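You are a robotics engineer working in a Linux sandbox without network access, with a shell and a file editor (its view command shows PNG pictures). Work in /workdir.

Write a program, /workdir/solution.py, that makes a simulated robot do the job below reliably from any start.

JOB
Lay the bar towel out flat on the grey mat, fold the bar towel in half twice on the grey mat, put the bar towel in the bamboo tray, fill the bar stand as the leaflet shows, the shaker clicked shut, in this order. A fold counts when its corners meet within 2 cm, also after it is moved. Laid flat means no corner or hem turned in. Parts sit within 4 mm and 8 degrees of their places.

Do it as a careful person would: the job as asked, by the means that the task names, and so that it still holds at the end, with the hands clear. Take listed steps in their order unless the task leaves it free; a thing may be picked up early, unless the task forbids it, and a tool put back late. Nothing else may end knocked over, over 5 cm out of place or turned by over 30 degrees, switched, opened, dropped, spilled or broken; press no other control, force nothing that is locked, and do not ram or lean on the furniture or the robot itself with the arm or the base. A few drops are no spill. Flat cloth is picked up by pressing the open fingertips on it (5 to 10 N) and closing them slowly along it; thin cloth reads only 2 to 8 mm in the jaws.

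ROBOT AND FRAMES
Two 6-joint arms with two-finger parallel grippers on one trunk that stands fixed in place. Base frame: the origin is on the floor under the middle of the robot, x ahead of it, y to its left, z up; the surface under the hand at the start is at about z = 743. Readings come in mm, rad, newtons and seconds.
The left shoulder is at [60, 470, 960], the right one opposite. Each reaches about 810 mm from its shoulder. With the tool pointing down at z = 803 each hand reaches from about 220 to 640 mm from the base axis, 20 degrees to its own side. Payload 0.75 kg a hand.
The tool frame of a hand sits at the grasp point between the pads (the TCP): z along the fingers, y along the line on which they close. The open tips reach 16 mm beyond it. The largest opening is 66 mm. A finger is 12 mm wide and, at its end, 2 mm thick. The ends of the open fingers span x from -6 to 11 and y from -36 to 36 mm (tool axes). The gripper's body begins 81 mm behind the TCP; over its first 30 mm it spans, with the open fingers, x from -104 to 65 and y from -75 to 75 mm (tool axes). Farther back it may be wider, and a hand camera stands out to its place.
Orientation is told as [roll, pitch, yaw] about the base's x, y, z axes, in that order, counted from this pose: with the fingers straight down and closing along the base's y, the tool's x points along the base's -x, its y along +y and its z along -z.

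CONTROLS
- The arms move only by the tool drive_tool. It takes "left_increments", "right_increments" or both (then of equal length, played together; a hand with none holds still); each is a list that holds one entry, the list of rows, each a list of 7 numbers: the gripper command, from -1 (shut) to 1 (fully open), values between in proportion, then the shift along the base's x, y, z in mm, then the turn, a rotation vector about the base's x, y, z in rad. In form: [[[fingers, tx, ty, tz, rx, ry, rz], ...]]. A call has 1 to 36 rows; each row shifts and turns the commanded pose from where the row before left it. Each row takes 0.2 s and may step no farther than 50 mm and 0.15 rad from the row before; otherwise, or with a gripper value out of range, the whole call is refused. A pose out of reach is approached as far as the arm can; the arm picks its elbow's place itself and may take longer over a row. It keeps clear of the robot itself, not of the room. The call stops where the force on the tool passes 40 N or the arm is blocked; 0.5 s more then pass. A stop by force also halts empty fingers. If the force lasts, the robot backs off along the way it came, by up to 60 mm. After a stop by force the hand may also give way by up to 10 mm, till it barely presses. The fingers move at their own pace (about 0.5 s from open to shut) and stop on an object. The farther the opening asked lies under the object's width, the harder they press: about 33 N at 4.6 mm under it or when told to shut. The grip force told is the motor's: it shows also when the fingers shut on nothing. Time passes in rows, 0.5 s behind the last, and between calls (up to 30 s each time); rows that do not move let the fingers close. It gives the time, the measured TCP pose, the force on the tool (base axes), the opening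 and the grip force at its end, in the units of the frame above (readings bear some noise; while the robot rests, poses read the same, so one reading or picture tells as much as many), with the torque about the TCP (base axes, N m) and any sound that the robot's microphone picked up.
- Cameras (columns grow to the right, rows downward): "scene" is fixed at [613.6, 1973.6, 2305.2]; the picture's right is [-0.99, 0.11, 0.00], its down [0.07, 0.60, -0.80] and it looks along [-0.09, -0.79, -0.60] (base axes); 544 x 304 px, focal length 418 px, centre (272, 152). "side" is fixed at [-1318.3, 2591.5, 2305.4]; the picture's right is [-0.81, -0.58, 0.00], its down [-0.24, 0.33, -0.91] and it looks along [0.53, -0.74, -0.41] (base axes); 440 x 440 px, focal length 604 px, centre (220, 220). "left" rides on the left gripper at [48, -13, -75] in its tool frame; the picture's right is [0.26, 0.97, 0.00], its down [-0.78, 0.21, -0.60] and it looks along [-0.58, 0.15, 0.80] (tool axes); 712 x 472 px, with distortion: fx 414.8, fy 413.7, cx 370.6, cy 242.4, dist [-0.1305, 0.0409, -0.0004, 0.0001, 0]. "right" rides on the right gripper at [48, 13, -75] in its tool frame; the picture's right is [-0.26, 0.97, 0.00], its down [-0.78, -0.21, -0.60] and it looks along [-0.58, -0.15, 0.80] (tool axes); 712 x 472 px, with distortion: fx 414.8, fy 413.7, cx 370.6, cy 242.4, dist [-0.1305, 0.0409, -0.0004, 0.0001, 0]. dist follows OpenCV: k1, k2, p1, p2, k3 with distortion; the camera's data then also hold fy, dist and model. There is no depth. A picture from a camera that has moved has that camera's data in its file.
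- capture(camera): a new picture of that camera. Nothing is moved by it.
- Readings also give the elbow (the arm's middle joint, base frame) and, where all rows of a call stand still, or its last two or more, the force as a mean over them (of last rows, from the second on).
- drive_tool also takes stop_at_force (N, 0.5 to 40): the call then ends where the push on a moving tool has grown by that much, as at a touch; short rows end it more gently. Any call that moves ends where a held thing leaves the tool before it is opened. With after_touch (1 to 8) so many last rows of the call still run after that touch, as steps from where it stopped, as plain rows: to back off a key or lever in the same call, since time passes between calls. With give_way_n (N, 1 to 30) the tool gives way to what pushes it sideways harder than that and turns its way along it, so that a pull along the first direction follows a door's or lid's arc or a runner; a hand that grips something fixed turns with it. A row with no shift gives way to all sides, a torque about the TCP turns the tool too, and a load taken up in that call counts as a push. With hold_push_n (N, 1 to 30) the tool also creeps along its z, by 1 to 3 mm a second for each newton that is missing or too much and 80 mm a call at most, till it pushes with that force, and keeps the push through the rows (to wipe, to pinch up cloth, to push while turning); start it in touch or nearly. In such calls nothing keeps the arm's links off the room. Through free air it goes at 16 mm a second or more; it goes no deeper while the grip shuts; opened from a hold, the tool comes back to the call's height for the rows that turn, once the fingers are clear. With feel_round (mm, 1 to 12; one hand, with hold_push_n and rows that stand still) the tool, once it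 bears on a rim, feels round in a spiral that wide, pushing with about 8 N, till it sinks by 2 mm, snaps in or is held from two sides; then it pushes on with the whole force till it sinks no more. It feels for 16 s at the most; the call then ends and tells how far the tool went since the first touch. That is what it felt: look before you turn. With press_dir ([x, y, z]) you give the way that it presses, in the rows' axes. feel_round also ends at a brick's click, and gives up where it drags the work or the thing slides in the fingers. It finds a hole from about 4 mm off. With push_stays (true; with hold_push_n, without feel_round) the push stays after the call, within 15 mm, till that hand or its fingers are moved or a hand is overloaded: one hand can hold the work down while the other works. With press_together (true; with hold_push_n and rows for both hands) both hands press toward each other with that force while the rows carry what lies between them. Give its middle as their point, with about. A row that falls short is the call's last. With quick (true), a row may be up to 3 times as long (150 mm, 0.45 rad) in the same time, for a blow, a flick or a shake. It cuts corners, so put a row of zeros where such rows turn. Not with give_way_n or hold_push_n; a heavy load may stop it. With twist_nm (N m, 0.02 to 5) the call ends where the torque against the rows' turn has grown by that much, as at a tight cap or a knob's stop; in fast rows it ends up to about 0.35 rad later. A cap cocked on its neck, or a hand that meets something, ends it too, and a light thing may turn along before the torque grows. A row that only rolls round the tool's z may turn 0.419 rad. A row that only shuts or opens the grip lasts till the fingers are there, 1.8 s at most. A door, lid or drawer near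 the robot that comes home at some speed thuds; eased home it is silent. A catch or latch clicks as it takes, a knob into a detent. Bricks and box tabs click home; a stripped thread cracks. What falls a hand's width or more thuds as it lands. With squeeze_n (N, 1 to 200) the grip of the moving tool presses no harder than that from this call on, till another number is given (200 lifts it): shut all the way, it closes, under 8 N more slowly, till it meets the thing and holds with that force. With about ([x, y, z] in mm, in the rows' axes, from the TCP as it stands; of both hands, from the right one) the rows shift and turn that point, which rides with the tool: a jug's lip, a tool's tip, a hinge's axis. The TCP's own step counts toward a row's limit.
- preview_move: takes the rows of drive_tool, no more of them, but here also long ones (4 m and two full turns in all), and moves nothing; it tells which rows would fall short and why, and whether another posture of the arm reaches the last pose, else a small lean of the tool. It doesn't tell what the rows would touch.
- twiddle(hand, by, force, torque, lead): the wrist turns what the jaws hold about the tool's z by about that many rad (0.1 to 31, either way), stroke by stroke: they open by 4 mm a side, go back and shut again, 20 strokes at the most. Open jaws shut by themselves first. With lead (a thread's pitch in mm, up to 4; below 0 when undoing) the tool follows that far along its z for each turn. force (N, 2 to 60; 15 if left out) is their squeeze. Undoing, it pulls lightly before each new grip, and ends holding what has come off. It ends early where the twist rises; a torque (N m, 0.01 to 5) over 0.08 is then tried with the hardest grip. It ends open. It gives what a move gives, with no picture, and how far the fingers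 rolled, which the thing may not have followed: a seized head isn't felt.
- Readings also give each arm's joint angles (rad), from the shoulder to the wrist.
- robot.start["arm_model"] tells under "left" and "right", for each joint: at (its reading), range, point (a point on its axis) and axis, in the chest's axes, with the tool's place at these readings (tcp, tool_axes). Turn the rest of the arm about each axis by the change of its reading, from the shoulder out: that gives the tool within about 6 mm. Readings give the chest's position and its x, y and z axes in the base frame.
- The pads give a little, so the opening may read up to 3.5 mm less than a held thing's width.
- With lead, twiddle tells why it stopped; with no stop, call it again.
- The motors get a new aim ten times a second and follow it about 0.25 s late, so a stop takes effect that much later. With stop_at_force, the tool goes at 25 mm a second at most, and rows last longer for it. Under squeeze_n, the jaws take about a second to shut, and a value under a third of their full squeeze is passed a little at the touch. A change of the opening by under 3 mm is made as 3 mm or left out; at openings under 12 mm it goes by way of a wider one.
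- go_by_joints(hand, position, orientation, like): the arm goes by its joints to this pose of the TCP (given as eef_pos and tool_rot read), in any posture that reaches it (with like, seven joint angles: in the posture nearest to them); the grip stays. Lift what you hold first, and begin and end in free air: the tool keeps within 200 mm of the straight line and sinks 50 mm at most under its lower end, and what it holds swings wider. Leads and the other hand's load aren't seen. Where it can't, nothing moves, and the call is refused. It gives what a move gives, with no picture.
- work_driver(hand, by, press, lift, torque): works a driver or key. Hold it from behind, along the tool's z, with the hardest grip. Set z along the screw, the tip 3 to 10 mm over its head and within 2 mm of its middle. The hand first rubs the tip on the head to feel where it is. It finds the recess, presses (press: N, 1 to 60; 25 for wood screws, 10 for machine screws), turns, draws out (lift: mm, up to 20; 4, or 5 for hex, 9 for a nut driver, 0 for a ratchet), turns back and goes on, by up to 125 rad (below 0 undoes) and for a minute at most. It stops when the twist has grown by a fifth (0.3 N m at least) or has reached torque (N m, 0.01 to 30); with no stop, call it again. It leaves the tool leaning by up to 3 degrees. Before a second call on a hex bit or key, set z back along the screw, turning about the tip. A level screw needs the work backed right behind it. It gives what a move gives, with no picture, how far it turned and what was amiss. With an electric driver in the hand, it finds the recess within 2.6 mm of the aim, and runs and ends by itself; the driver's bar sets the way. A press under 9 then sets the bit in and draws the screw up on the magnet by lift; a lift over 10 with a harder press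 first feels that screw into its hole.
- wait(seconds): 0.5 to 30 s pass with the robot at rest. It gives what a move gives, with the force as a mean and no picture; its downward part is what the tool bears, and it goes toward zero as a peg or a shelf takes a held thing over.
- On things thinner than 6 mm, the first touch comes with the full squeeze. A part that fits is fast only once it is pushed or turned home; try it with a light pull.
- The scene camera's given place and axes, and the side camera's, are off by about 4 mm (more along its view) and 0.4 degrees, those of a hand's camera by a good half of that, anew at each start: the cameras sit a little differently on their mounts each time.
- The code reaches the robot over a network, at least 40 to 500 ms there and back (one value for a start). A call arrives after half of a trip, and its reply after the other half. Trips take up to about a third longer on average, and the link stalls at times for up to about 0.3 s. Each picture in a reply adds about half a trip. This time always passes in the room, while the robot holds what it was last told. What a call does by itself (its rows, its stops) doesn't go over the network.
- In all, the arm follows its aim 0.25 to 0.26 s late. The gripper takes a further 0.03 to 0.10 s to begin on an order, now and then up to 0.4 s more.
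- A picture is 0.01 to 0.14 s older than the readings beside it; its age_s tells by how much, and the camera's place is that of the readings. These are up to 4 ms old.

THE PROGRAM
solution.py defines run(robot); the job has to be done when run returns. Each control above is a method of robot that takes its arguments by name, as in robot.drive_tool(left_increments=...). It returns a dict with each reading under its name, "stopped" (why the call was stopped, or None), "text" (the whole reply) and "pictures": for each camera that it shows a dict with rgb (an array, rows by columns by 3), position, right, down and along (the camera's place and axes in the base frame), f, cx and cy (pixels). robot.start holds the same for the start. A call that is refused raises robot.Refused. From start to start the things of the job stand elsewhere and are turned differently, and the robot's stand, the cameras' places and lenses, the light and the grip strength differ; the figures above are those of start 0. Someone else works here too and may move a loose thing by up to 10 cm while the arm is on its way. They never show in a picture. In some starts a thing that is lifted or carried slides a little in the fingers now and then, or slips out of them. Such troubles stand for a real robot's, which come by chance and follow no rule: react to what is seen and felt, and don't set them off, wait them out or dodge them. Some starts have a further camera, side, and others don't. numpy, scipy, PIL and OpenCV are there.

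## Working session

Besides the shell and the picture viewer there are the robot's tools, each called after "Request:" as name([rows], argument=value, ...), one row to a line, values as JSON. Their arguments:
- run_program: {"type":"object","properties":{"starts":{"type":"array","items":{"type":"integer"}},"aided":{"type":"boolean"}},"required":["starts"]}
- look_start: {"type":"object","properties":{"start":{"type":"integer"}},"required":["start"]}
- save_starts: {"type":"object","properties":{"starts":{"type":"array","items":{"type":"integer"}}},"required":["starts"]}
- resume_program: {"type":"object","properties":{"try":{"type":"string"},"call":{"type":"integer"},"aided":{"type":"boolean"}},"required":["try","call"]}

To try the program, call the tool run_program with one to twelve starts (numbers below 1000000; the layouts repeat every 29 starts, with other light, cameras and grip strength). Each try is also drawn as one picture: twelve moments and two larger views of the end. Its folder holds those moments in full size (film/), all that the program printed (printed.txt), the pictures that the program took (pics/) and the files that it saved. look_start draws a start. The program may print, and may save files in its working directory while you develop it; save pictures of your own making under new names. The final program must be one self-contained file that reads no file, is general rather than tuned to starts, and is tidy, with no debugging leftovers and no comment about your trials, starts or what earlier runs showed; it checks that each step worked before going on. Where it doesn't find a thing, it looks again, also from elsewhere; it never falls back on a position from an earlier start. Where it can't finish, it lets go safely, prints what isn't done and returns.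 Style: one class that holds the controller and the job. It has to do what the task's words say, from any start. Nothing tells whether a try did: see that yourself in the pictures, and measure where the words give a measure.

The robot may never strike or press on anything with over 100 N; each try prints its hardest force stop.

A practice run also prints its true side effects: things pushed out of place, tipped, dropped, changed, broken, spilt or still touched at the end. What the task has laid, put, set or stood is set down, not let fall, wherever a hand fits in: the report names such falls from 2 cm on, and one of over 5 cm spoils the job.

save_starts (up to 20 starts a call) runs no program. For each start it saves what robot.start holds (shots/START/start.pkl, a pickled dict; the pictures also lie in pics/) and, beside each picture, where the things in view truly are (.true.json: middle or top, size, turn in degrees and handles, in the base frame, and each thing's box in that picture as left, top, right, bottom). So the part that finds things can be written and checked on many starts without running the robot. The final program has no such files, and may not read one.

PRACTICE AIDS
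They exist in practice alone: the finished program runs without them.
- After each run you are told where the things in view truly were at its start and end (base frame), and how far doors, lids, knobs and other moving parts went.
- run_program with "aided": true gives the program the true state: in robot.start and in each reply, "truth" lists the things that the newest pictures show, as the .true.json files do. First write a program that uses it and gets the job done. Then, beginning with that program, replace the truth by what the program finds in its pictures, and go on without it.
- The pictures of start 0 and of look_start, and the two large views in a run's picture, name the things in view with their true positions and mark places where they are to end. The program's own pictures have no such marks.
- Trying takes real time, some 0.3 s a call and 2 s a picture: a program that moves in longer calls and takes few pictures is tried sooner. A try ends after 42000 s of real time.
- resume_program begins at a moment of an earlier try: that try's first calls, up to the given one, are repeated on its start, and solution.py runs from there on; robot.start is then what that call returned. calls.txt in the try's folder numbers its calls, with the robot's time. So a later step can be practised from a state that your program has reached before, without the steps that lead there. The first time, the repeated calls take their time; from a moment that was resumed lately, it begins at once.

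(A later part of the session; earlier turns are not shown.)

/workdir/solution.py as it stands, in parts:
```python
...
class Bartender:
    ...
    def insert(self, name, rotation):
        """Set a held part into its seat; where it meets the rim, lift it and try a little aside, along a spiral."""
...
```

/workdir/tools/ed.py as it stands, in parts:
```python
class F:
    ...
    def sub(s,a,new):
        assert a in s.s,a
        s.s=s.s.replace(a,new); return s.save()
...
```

```bash
cd /workdir && ls src && grep -n "def stripe_end" -A48 src/30_cloth_vision.py && grep -n "across - 1" -B30 -A30 src/40_towel.py
```

```text
00_head.py
05_funcs.py
10_arm.py
20_calib.py
30_cloth_vision.py
40_towel.py
50_bar_vision.py
60_bar.py
90_main.py
97:    def stripe_end(view, towel):
98-        """How far inside the far corner of a folded towel's left end the outer stripe of its top layer breaks off."""
99-        corner = towel["points"][(towel["points"] @ towel["axes"] @ [0.6, 1, 0]).argmax()]
100-        points = corner + np.dstack(np.mgrid[-48:22, -92:23]) @ towel["axes"].T[:2]
101-        tint, inside = on_chart(view["tint"], points), grow(on_chart(view["towel"], points) > 0.5, -2)
102-        white = ndimage.gaussian_filter1d(np.clip(1 - tint / np.percentile(tint, 80), 0, 1) * inside, 2, 0)
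103-        track = [white[:, 3].argmax()] * 6
104-        for column in white.T[6:]:
105-            low = max(track[-5] - 2, 0)
106-            if column[low:low + 5].max() < 0.6 * white[track[0], 3]:
107-                break
108-            track.append(low + column[low:low + 5].argmax())
109-        return 50 - track[-5], 92 - len(track)
110-
111-    def check_fold(self, towel, size, within, margin):
112-        """Pass on a folded towel whose outline and top layer leave no room for corners that lie apart."""
113-        if towel is None or (np.abs(towel["size"] - size) > within).any() or towel["blunt"].max() > 20:
114-            raise Trouble("the corners of the folded towel do not meet")
115-        offset = np.mean([self.stripe_end(view, towel) for view in towel["views"]], axis=0) - [margin, 0]
116-        self.say('short', offset.round().astype(int).tolist())  #DBG
117-        if norm(offset) > 15:
118-            raise Trouble("the top layer of the folded towel lies askew")
119-        return towel
120-
121-    def check_folds(self, towel):
122-        return self.check_fold(towel, TOWEL_HALF - [2, 3], 12, self.margins[-1])
123-
124-    def inspect_corner(self, hand, place):
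125-        """Look closely at the corner of the towel's outline that lies near a place."""
126-        corners = self.see_towel(self.look_at(hand, place - [0, SIDE[hand] * 10, 0], -SIDE[hand] * 1.2, 260))["corners"]
127-        return max((corner for corner in corners if norm(corner["point"] - place) < 70),
128-                   key=lambda corner: 30 * corner["score"] - norm(corner["point"] - place),
129-                   default={"point": place, "score": -1.0, "margin": 0.0})
130-
131-    def inspect_hems(self, towel):
132-        """The corners of the laid towel's near (-1) and far (1) hem, by hand."""
133-        points = towel["points"]
134-        return {way: {hand: self.inspect_corner(hand, points[(points @ towel["axes"] @ [way, SIDE[hand], 0]).argmax()])
135-                      for hand in HANDS} for way in (-1, 1)}
136-
137-    @staticmethod
138-    def stripe_margins(hems):
139-        """How far the outer stripes lie from the near (-1) and the far (1) hem."""
140-        vote = sum(way * max(corner["score"], 0) * (corner["margin"] - np.mean(STRIPE_MARGINS))
141-                   for way, hem in hems.items() for corner in hem.values())
142-        return dict(zip((-1, 1) if vote > 0 else (1, -1), STRIPE_MARGINS))
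143-
144-    def lies_flat(self, towel, hems, within):
145-        """Whether the hems and all four corners lie where those of the whole towel belong, square on the mat.
422-                    for place, spin in (([81, 2, 24], 0.9), ([75, -3, 8], 0.7))], 15)
423-
424-    def square_grip(self):
425-        """Let the strip's end rest on the lower finger, turn the right hand square to it and grip again."""
426-        tip = at_height(self.tip("right"), MAT_Z + 7)
427-        parts = np.r_[0, 0, 0, np.linspace(0, 1, 7), [1] * 7]
428-        openings = np.r_[8, 16, 24, [30] * 7, 24, 18, 12, 6, 0, 0, 0]
429-        track = [self.joints("right")]
430-        for part, opening in zip(parts, openings):
431-            pose = slanted(tip, 0.8, 0.7 * (1 - part), STRIP_LEAN * part, 0, opening)
432-            track.append(self.reach("right", pose, track[-1]))
433-            if track[-1] is None:
434-                raise Trouble("the right hand cannot turn at the towel's end")
435-        self.follow({"right": track[1:]}, openings={"right": openings})
436-        self.check_hold(["right"])
437-
438-    def lead_edge(self, stations, lean=0.0, yaw=0.0, step=20.0):
439-        """Lead the edge in the right hand through stations: places of the fingertip, each with a roll."""
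440-        self.carry([{"right": self.slant("right", tip, roll, 0, lean, yaw)} for tip, roll in stations], step)
441-
442-    def fold_across(self):
443-        """Draw the strip by its right end well into that hand's reach, and turn the end over onto the other."""
444-        tip = self.tip("right")
445-        corner, axes = self.survey_strip(tip + [0, 60, 0], 280)
446-        across, along, _ = (corner - tip) @ axes
447-        bite = 2 * TOWEL_HALF[1] - along
448-        self.say('held', across, bite, self.gap('right')); self.look('right'); self.tw()  #DBG
449-        start = at_height([tip[0] + 15, self.mat[1] - MAT_HALF[1] + 42 - TOWEL_HALF[1] + bite], CLOTH_Z + 70)
450-        self.lead_edge([(at_height(tip - [0, 15, 0], start[2]), 0.7), (start, 0.7)], STRIP_LEAN)
451-        corner, axes = self.survey_strip(start + [0, along - 150, 0], 150)
452:        end = corner - axes @ [across - 1, 24 + 0.4 * bite, 0]
453-        self.say('left end', end - self.mat, bearing(axes[:, 0])); self.tw()  #DBG
454-        for arc in (((0.12, 90), (0.35, 120), (0.6, 110), (0.85, 65), (0.97, 30)), ((1, 19),)):
455-            stations = [(at_height(start + part * (end - start), CLOTH_Z + z), 0.55 - 1.1 * part) for part, z in arc]
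456-            self.lead_edge(stations, STRIP_LEAN, bearing(axes[:, 0]))
457-        self.say('flipped', self.tip('right') - end, self.gap('right')); self.look('right'); self.tw()  #DBG
458-        self.set_fingers(["right"], 18, 2)
459-        self.glide({"right": [self.slant("right", end + [0, y, z], -0.5, 0, STRIP_LEAN)
460-                              for y, z in ((15, 24), (35, 45), (35, 90))]}, 12)
461-        self.mark('f2')  #DBG
462-        return self.check_folds(self.survey_mat())
463-
464-    def draw_into_tray(self, towel):
465-        """Take the folded towel by its back and draw it over the rim, with its open end trailing."""
466-        self.swing({"left": self.resting_pose("left")})
467-        self.find_tray()
468-        self.take_side("right", towel, (-1, -1), 0, STRIP_MIDDLE, BACK_GRIP)
469-        self.tw()  #DBG
470-        tips = placed(self.tray, np.array([[0, 90, 70], [0, -35, 45], [0, -70, 12]]))
471-        self.lead_edge([(tip, BACK_ROLL) for tip in (at_height(self.tip("right") - [0, 5, 0], tips[0, 2]), *tips)],
472-                       0, bearing(self.tray[1][:, 0]), 15)
473-        self.drive({"right": np.tile([0, -3, 1, 0, 0, 0], (4, 1))}, {"right": [12, 20, 28, 36]})
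474-        self.rise(["right"], 60)
475-        self.mark('tray')  #DBG
476-        self.find_tray()
477-        towel = self.check_folds(self.survey_tray())
478-        if (np.abs((towel["points"] - self.tray[0]) @ self.tray[1])[:, :2] > TRAY_HALF + 4).any():
479-            raise Trouble("the towel lies on the tray's rim")
480-
481-    def put_towel_away(self):
482-        """Spread the towel, fold it twice and put it in the tray; if a step fails, begin anew."""
```

```bash
cd /workdir && python3 - <<'E'
import sys; sys.path.insert(0,'tools')
from ed import F
F('30_cloth_vision.py').sub("0.6 * white[track[0], 3]","0.7 * white[track[-5], len(track) - 5]")
F('30_cloth_vision.py').sub("np.clip(1 - tint / np.percentile(tint, 80), 0, 1)","np.clip(1 - tint / max(np.percentile(tint, 80), 0.1), 0, 1)")
F('40_towel.py').sub("[across - 1, 24 + 0.4 * bite, 0]","[across - 2, 26 + 0.4 * bite, 0]")
E
grep -n "track\[-5\]\|percentile(tint\|across - 2" src/*.py
python3 tools/build.py && python3 tools/build.py solution.py && python3 tools/lint.py solution.py; wc -l solution.py; cp solution.py fallback_125.py; cp -r src /tmp/src_125
```

```text
src/30_cloth_vision.py:102:        white = ndimage.gaussian_filter1d(np.clip(1 - tint / max(np.percentile(tint, 80), 0.1), 0, 1) * inside, 2, 0)
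src/30_cloth_vision.py:105:            low = max(track[-5] - 2, 0)
src/30_cloth_vision.py:106:            if column[low:low + 5].max() < 0.7 * white[track[-5], len(track) - 5]:
src/30_cloth_vision.py:109:        return 50 - track[-5], 92 - len(track)
src/40_towel.py:452:        end = corner - axes @ [across - 2, 26 + 0.4 * bite, 0]
long fit_arms 33
long fit_edges 36
attr dice
1995 lines; >120: 0 max 120
no doc: ['__init__', 'read_arm', 'place_view', 'arm_angles', 'adopt', 'misses', 'merit', 'merit']
1994 solution.py
```

```bash
cd /workdir && sed -n 1,480p solution.py
```

```text
"""Fold the bar towel into its tray, then fill the bar stand as the leaflet shows.

The arms are first calibrated on the grey mat with the hand cameras, which then find all the things of the job.
The towel is opened corner by corner, laid out, folded lengthwise and across, and drawn into the tray.
The left hand sets the bar parts into the stand, while the right one watches from the side.

Lengths are in mm and angles in rad. A pose is a pair (position, rotation matrix) in the base frame.
A view is a picture with its camera's data; a chart is a picture redrawn on a level plane, as seen from above.
"""
from contextlib import suppress

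import cv2
import numpy as np
from scipy import ndimage
from scipy.optimize import least_squares
from scipy.spatial.transform import Rotation

HANDS = ("left", "right")
SIDE = {"left": 1, "right": -1}
OTHER = {"left": "right", "right": "left"}
UP = np.array([0.0, 0.0, 1.0])
FINGERS_DOWN = np.diag([-1.0, 1.0, -1.0])

JOINTS = [0, 1, 3, 4, 5, 6]
# How far each joint trails its command: by friction, and for each N m of load by more friction and by yielding.
JOINT_PLAY = np.array([2.7, 7.0, 2.0, 2.6, 4.2, 2.4]) * 1e-3
LOAD_PLAY = 1.8e-3
JOINT_GIVE = np.array([8.0, 4.5, 5.5, 12.0, 12.0, 0.0]) * 1e-3
# Expected size of an arm's errors: joint zeros, bending per N m of its own weight, shift of its foot.
ARM_ERROR = np.r_[np.radians([1, 1, 1, 3, 3, 3]), np.radians([0.01, 0.1, 0.2, 0.3, 0.6, 0.3]), 6, 3, 2]
# The front and the top of the beam that bears the arms.
BEAM_X, BEAM_Z = 170.0, 850.0

FULL_OPENING = 66.0
TIP = np.array([3.5, 0.0, 15.7])
PAD = np.array([3.0, 0.0, 8.0])
# Straight edges of a finger in the tool frame; y counts outward from the pad.
FINGER_EDGES = np.array([[[7.0, 0.0, 15.65], [0.0, 0.0, 15.69]],
                         [[-2.91, 0.32, 12.0], [-12.57, 2.97, -15.0]],
                         [[8.78, 3.97, 12.0], [13.31, 13.18, -10.0]]])

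TABLE_Z = 740.0
MAT_Z = 743.0
MAT_HALF = np.array([170.0, 220.0])
CLOTH_Z = MAT_Z + 1
TRAY_Z = 746.0
TRAY_RIM_Z = 762.0
TRAY_HALF = np.array([101.5, 126.5])
CHART_ORIGIN = np.array([160.0, -720.0, 0.0])
CHART_SIZE = (720, 1400)

TOWEL_HALF = np.array([137.0, 187.0])
# How far the outermost stripes lie from the two long hems.
STRIPE_MARGINS = (15.3, 23.3)
STRIPE_PITCH = 58.85
SPREAD_TRIES = 16
TOWEL_TRIES = 4
PINCH_FORCE = 5.5
# The score of a corner that lies flat, and the least opening that fingers with cloth between them read.
FLAT_CORNER = 0.55
CLOTH_GAP = 0.25
# The width of cloth that a pinch gathers.
PLEAT = 52.0
# The strip is the towel folded once; the back is the closed side of a fold.
STRIP_LEAN = 0.25
STRIP_MIDDLE = 68.0
HEM_GRIP = {"bite": 26.0, "thickness": 2.0}
BACK_GRIP = {"bite": 22.0, "thickness": 14.0, "nudge": 12.0}
BACK_ROLL = -0.3
EDGE_ROLL = 0.35

# Outlines of the round bar parts: pairs of height and radius, from the foot up.
PROFILES = {name: np.array(profile, float) for name, profile in {
    "tin": [(0, 24.5), (75, 27.6), (100, 27.7)],
    "dome": [(0, 26.5), (7.9, 26.5), (8, 28.8), (18, 28.8), (26, 26), (32, 20), (36, 12.6), (48.5, 12)],
    "cap": [(0, 16.8), (20, 16.8), (23, 14.8)],
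    "jigger": [(0, 17.5), (35, 9), (39, 9), (74, 17.2)],
    "bottle": [(0, 14), (3, 15.4), (55, 15.5), (67, 7.5), (72.9, 7.5), (73, 9.3), (90, 9.3)],
    "muddler": [(0, 12.5), (30, 13), (72, 8), (84, 8), (107, 11), (114, 11), (123, 8.6), (125, 5)]}.items()}
# The stand's holes: distance along it from its middle, and radius.
HOLES = {"tin": (-74.7, 27.1), "jigger": (-8.2, 19.6), "bottle": (43.9, 17.2), "muddler": (89.3, 14.6)}
STAND_HALF = np.array([110.0, 40.0])
STAND_Z = 770.0
OVER_BAR_Z = 940.0
BAR_TRIES = 12
GOOD_FIT = 0.5
TOUCH_FORCE = 6.0
LABEL_DEGREES = 125
# For each part, in the leaflet's order: the height at which it is gripped, and how deep it sinks into its seat.
GRIPS = {"tin": (94, 22), "dome": (46.5, 8), "cap": (16, 13.5),
         "jigger": (69, 22), "bottle": (81, 22), "muddler": (111, 22)}
SITS_ON = {"dome": "tin", "cap": "dome"}


class Trouble(Exception):
    """A step of the job cannot be carried out."""


def norm(v):
    return np.linalg.norm(v, axis=-1)


def unit(v):
    v = np.asarray(v, float)
    return v / np.maximum(np.linalg.norm(v, axis=-1, keepdims=True), 1e-12)


def turn(vector):
    return Rotation.from_rotvec(vector).as_matrix()


def turn_vector(matrix):
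    return Rotation.from_matrix(matrix).as_rotvec()


def wrap(angle):
    return (angle + np.pi) % (2 * np.pi) - np.pi


def bearing(v):
    return np.arctan2(v[1], v[0])


def compass(angle):
    return np.stack([np.cos(angle), np.sin(angle), np.zeros_like(angle)], axis=-1)


def at_height(point, z):
    return np.array([point[0], point[1], z], float)


def attitude(heading, lean=0.0, spin=0.0):
    """Tool rotation with the fingers swung by lean from straight down toward heading, then spun about them."""
    return turn(heading * UP) @ turn([0.0, -lean, 0.0]) @ FINGERS_DOWN @ turn(-spin * UP)


def increments(poses):
    """Rows of shift and turn that lead through poses."""
    return np.array([np.r_[b[0] - a[0], turn_vector(b[1] @ a[1].T)] for a, b in zip(poses, poses[1:])])


def pressing(force):
    """The options of a move during which the tool presses down."""
    return {"hold_push_n": force, "press_dir": [0, 0, -1]}


def sample(image, pixels):
    """Interpolated values of a one-channel image at (column, row) places of any shape."""
    return ndimage.map_coordinates(image, [pixels[..., 1], pixels[..., 0]], order=1, mode="nearest")


def soften(residuals, scale):
    """Residuals under a Cauchy loss, so that outliers weigh little in a least-squares fit."""
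    return np.sign(residuals) * scale * np.sqrt(np.log1p((residuals / scale) ** 2))


def correlation(a, b):
    return unit((a - a.mean()).ravel()) @ unit((b - b.mean()).ravel())


def lens_rays(view, pixels):
    """Rays through pixels, in the camera's axes."""
    pixels = np.asarray(pixels, float).reshape(-1, 1, 2)
    if not len(pixels):
        return np.zeros((0, 3))
    matrix = np.array([[view["f"], 0, view["cx"]], [0, view["fy"], view["cy"]], [0, 0, 1]])
    flat = cv2.undistortPointsIter(pixels, matrix, np.asarray(view["dist"]), None, None, (3, 20, 1e-6))
    return np.c_[flat.reshape(-1, 2), np.ones(len(pixels))]


def rays(view, pixels):
    return unit(lens_rays(view, pixels) @ view["axes"].T)


def on_level(view, pixels, z):
    """Where the rays through pixels meet the level plane at height z."""
    ray = rays(view, pixels)
    return view["eye"] + ray * ((z - view["eye"][2]) / np.minimum(ray[:, 2], -1e-3))[:, None]


def project(view, points):
    """Pixels of points; those behind the camera or far beside its view land well outside the picture."""
    local = (np.asarray(points, float) - view["eye"]) @ view["axes"]
    flat = np.clip(local[..., :2] / np.maximum(local[..., 2:], 1e-3), -3, 3)
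    x, y = flat[..., 0], flat[..., 1]
    k1, k2, p1, p2, k3 = view["dist"]
    r2 = x * x + y * y
    radial = 1 + r2 * (k1 + r2 * (k2 + r2 * k3))
    u = x * radial + 2 * p1 * x * y + p2 * (r2 + 2 * x * x)
    v = y * radial + p1 * (r2 + 2 * y * y) + 2 * p2 * x * y
    return np.stack([view["f"] * u + view["cx"], view["fy"] * v + view["cy"]], axis=-1)


def in_picture(view, pixels, margin=4):
    size = np.array(view["rgb"].shape[1::-1])
    return ((pixels >= margin) & (pixels < size - margin)).all(axis=-1)


def meet(origins, directions):
    """The point nearest to several rays, and its largest distance from them."""
    across = np.eye(3) - np.einsum("ni,nj->nij", directions, directions)
    point = np.linalg.lstsq(across.sum(0), np.einsum("nij,nj->i", across, origins), rcond=None)[0]
    return point, norm(np.einsum("nij,nj->ni", across, point - np.asarray(origins))).max()


def disc(radius):
    return cv2.getStructuringElement(cv2.MORPH_ELLIPSE, (2 * radius + 1, 2 * radius + 1))


def grow(mask, radius):
    """Dilate a mask, or erode it for a negative radius."""
    change = cv2.dilate if radius > 0 else cv2.erode
    return change(mask.astype(np.uint8), disc(abs(radius))) > 0


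def magenta(rgb):
    """How far a colour lies from green: high for the towel, near zero for greys, low for wood, lowest for gold."""
    image = np.log(cv2.GaussianBlur(rgb.astype(np.float32), (0, 0), 0.8) + 15)
    return image[..., 0] + image[..., 2] - 2 * image[..., 1]


def chart(view, image, z):
    """A picture redrawn on the level plane at height z, indexed by x and y in mm from CHART_ORIGIN."""
    x, y = np.mgrid[:CHART_SIZE[0] // 4, :CHART_SIZE[1] // 4] * 4 + 1.5
    pixels = project(view, np.dstack([x, y, np.full(x.shape, z)]) + CHART_ORIGIN).astype(np.float32)
    return cv2.remap(image.astype(np.float32), cv2.resize(pixels, CHART_SIZE[::-1]), None, cv2.INTER_LINEAR)


def on_chart(image, points):
    return sample(image.astype(np.float32, copy=False), (np.asarray(points) - CHART_ORIGIN)[..., 1::-1])


def chart_points(cells, z):
    return np.c_[cells, np.full(len(cells), z)] + CHART_ORIGIN


def largest_patch(mask):
    labels, count = ndimage.label(mask)
    return labels == 1 + np.bincount(labels.ravel())[1:].argmax() if count else mask


def fit_line(points):
    """Middle and direction (from the first point toward the last) of a line through points, and their scatter."""
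    middle = points.mean(0)
    _, spread, axes = np.linalg.svd(points - middle, full_matrices=False)
    return middle, axes[0] * np.sign(axes[0] @ (points[-1] - points[0]) + 1e-9), spread[1] / np.sqrt(len(points))


def outline(mask, z):
    """Points 1 mm apart, anticlockwise around a patch of the chart."""
    contour = max(cv2.findContours(mask.astype(np.uint8), cv2.RETR_EXTERNAL, cv2.CHAIN_APPROX_NONE)[0], key=len)
    cells = ndimage.gaussian_filter1d(contour[:, 0, ::-1].astype(float), 1.5, axis=0, mode="wrap")
    length = np.r_[0, np.cumsum(norm(np.diff(cells, axis=0)))]
    return chart_points(np.column_stack([np.interp(np.arange(length[-1]), length, column) for column in cells.T]), z)


def rectangle(points):
    """Middle, axes (nearest to the base's) and size of a patch that is about rectangular."""
    angle = np.radians(cv2.minAreaRect(points[:, :2].astype(np.float32))[2])
    axes = turn(wrap(4 * angle) / 4 * UP)
    low, high = np.percentile(points @ axes, [2, 98], axis=0)
    return axes @ (low + high) / 2, axes, (high - low)[:2] / 0.96


def depth_in(profile, points):
    """How far points lie inside a round part, given in the part's own axes; negative outside."""
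    heights, radii = profile.T
    inward = np.interp(points[..., 2], heights, radii) - norm(points[..., :2])
    level = np.minimum(points[..., 2] - heights[0], heights[-1] - points[..., 2])
    return np.where(np.maximum(inward, level) < 0, -np.hypot(inward, level), np.minimum(inward, level))


def hidden_by(profile, eye, points, behind=False):
    """Whether a round part lies on the lines of sight before points, or also behind them; all in the part's axes."""
    way = unit(points - eye)
    size = profile[-1, 0] / 2 + 20
    lengths = (way @ (profile[-1, 0] / 2 * UP - eye))[:, None] + np.linspace(-size, size, 50)
    inside = depth_in(profile, eye + lengths[..., None] * way[:, None]) > 0.3
    return (inside & (behind | (lengths < norm(points - eye)[:, None]))).any(1)


def ring(height, radius):
    """Points about 4 mm apart on a level circle, and its tangents there."""
    angles = np.linspace(0, 2 * np.pi, int(1.6 * radius), endpoint=False)
    return radius * compass(angles) + height * UP, compass(angles + np.pi / 2)


def silhouette(profile, eye):
    """Points and tangents of a round part's outline and top rim as seen from an eye, in the part's axes."""
    pieces = [ring(*vertex) for vertex in profile[::-1]]
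    for (z0, r0), (z1, r1) in zip(profile, profile[1:]):
        cosine = (r0 + (r1 - r0) / (z1 - z0) * (eye[2] - z0)) / norm(eye[:2])
        for way in (1, -1) if abs(cosine) < 1 else ():
            out = compass(bearing(eye) + way * np.arccos(cosine))
            line = np.linspace(r0 * out + z0 * UP, r1 * out + z1 * UP, int((z1 - z0) / 5) + 2)
            pieces.append((line, np.tile(unit(line[1] - line[0]), (len(line), 1))))
    points, tangents = map(np.concatenate, zip(*pieces))
    keep = ~hidden_by(profile, eye, points, True) | (points[:, 2] == min(profile[-1, 0], eye[2]))
    return points[keep], tangents[keep]


def hand_shape(opening):
    """Points on the fingers and on the front faces of the gripper's body and cameras, in the tool frame."""
    points = []
    for z in np.linspace(-81, 16, 15):
        low, high, thick = (np.interp(z, [-55, -12, 16], ends) for ends in ([-30, -12, -2], [30, 14, 9], [22, 13, 3]))
        points += [(x, side * (opening / 2 + y), z) for x in np.linspace(low, high, 5) for y in (1.6 - z / 10, thick)
                   for side in (1, -1)]
    for low, high, half, z in ((-28, 28, 75, -81), (35, 68, 35, -72), (-110, -40, 25, -100)):
        points += [(x, y, z) for x in np.linspace(low, high, 6) for y in np.linspace(-half, half, half // 6 + 1)]
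    return np.array(points)


def placed(pose, points):
    return pose[0] + points @ pose[1].T


def raised(pose, height):
    return pose[0] + height * UP, pose[1]


def lowest_tip(lean):
    """The point in the tool frame with which leaning fingers touch a level surface."""
    return TIP + [np.clip(25 * lean, -5, 5), 0, 0]


def slanted(tip, roll, spin=0.0, lean=0.0, yaw=0.0, opening=0.0):
    """A pose with the fingers swung to the left by roll and ahead by lean, and the lower fingertip at a point.

    Without spin the fingers close along y, with a quarter turn along x.
    """
    rotation = turn(yaw * UP) @ turn([roll, 0, 0]) @ attitude(0.0, lean, -spin)
    return tip - rotation @ (TIP - [0, opening / 2, 0]), rotation


def slow_closing(opening):
    return np.r_[[opening] * 6, np.arange(opening - 7, 5, -7), 0, 0]


def edge_pose(point, inward, rotation, thickness, opening):
    """A pose with the inner fingertip at a point on cloth of some thickness, and the outer one down on the mat."""
    roll = min(thickness / max(opening, 14), EDGE_ROLL)
    rolled = turn(roll * np.cross(inward, UP)) @ rotation
    tip = at_height(point, MAT_Z) + max(opening, 10) / 2 * (roll * UP - inward)
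    return tip - rolled @ lowest_tip(-rotation[2, 0]), rolled


def grip_pose(name, foot, heading, lean):
    rotation = attitude(heading, lean)
    return foot + GRIPS[name][0] * UP - rotation @ PAD, rotation


def grip_width(name):
    return 2 * np.interp(GRIPS[name][0] + 3, *PROFILES[name].T)


class Bartender:
    """Controls the two arms and does the job."""

    def __init__(self, robot):
        self.robot = robot
        self.now = robot.start
        self.arm = {hand: self.read_arm(robot.start, hand) for hand in HANDS}
        self.error = {hand: np.zeros(len(ARM_ERROR)) for hand in HANDS}
        self.slack = {hand: np.zeros(6) for hand in HANDS}
        self.opening = {hand: FULL_OPENING for hand in HANDS}
        self.mount = {hand: self.read_mount(robot.start, hand) for hand in HANDS}
        self.finger_shadow = {}
        self.mat = None
        self.mat_yaw = 0.0
        self.dice = np.random.default_rng(0)
        self.inset = {}
        self.margins = {}
        self.last_grip = None
        self.folded = False
        self.parts = {}
        self.tray = None
        self.stand = None
        self.seated = []
        self.held = None
        self.clicks = 0

    # ------------------------------------------------------------------ kinematics

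    @staticmethod
    def read_arm(start, hand):
        model = start["arm_model"][hand]
        chest = np.array(start["chest position"])
        return {"at": np.array(model["at"])[JOINTS], "range": np.array(model["range"])[JOINTS],
                "points": np.array(model["point"])[JOINTS] + chest, "axes": unit(np.array(model["axis"])[JOINTS]),
                "tcp": np.array(model["tcp"]) + chest,
                "tool": Rotation.from_matrix(np.array(model["tool_axes"]).T).as_matrix()}

    @staticmethod
    def read_pose(reply, hand):
        rotation = Rotation.from_euler("xyz", reply[hand + "_tool_rot"]).as_matrix() @ FINGERS_DOWN
        return np.array(reply[hand + "_eef_pos"], float), rotation

    def read_mount(self, start, hand):
        """The given pose of a hand's camera, in the tool frame."""
        picture = start["pictures"][hand]
        position, rotation = self.read_pose(start, hand)
        axes = Rotation.from_matrix(np.c_[picture["right"], picture["down"], picture["along"]]).as_matrix()
        return rotation.T @ (picture["position"] - position), rotation.T @ axes

    def chain(self, hand, joints):
        """The arm as its motors tell it: TCP, tool rotation, and a point and the axis of each joint."""
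        arm = self.arm[hand]
        steps = turn(arm["axes"] * (joints - arm["at"])[:, None])
        rotation, shift = np.eye(3), np.zeros(3)
        points, axes = np.empty((6, 3)), np.empty((6, 3))
        for i, step in enumerate(steps):
            points[i] = rotation @ arm["points"][i] + shift
            axes[i] = rotation @ arm["axes"][i]
            rotation = rotation @ step
            shift = points[i] - rotation @ arm["points"][i]
        return rotation @ arm["tcp"] + shift, rotation @ arm["tool"], points, axes

    def weight_torque(self, hand, joints):
        """The torque (N m) that the arm's own weight puts on each joint."""
        _, rotation, points, axes = self.chain(hand, joints)
        centres = np.array([points[1:3].mean(0), points[[2, 4]].mean(0), points[4] + rotation @ [10, 0, 80]])
        borne = np.array([0.8, 0.7, 0.8]) * (np.arange(6)[:, None] <= [1, 2, 5])
        lever = borne @ centres - borne.sum(1)[:, None] * points
        return 9.81e-3 * (lever[:, 0] * axes[:, 1] - lever[:, 1] * axes[:, 0])

    def invert(self, hand, pose, joints):
        """Refine joint angles at which the chain nearly takes a pose."""
        for _ in range(2):
            position, rotation, points, axes = self.chain(hand, joints)
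            miss = np.r_[(pose[0] - position) / 300, turn_vector(pose[1] @ rotation.T)]
            jacobian = np.c_[np.cross(axes, position - points) / 300, axes]
            joints = joints + np.linalg.solve(jacobian @ jacobian.T + 2e-3 * np.eye(6), jacobian @ miss)
        return joints

    def joints(self, hand):
        return self.invert(hand, self.read_pose(self.now, hand), np.array(self.now[hand + "_joint angles"])[JOINTS])

    def true_pose(self, hand, joints, error=None, torque=None):
        """Where the tool is at some joint readings, once the arm's errors are counted in."""
        error = self.error[hand] if error is None else error
        torque = self.weight_torque(hand, joints) if torque is None else torque
        position, rotation, _, _ = self.chain(hand, joints + error[:6] + error[6:12] * torque)
        return position + error[12:], rotation

    def pose(self, hand):
        return self.true_pose(hand, self.joints(hand))

    def tip(self, hand):
        position, rotation = self.pose(hand)
        return position + rotation @ TIP

    def shoulder(self, hand):
        return self.arm[hand]["points"][1]

    def outward(self, hand, point):
        """Heading from a hand's shoulder to a point."""
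        return bearing(np.asarray(point)[:2] - self.shoulder(hand)[:2])

    def posture(self, hand, pose, near=None):
        """Closed-form joint angles with the elbow up, and the forearm rolled least or nearest to given angles."""
        arm = self.arm[hand]
        shoulder, elbow, wrist = arm["points"][[1, 2, 4]]
        upper, lower = norm(elbow - shoulder), norm(wrist - elbow)

        def arm_angles(span):
            length = norm(span)
            lift = np.arccos((upper ** 2 + length ** 2 - lower ** 2) / (2 * upper * length))
            bend = np.arccos((length ** 2 - upper ** 2 - lower ** 2) / (2 * upper * lower))
            return np.array([arm["axes"][0, 2] * bearing(span), np.arccos(span[2] / length) - lift, bend])

        span = pose[0] - norm(arm["tcp"] - wrist) * pose[1][:, 2] - shoulder
        if not 130 < norm(span) < upper + lower - (7 if near is None else 2):
            return None
        joints = np.r_[arm["at"][:3] + arm_angles(span) - arm_angles(wrist - shoulder), 0, 0, 0]
        _, rotation, _, axes = self.chain(hand, joints)
        frame = np.c_[axes[3], axes[4], np.cross(axes[3], axes[4])]
        m = frame.T @ pose[1] @ rotation.T @ frame
        roll, pitch, spin = np.arctan2(m[1, 0], -m[2, 0]), np.arccos(min(m[0, 0], 1)), np.arctan2(m[0, 1], m[0, 2])
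        if abs(wrap(roll - (0 if near is None else near[3]))) > np.pi / 2:
```

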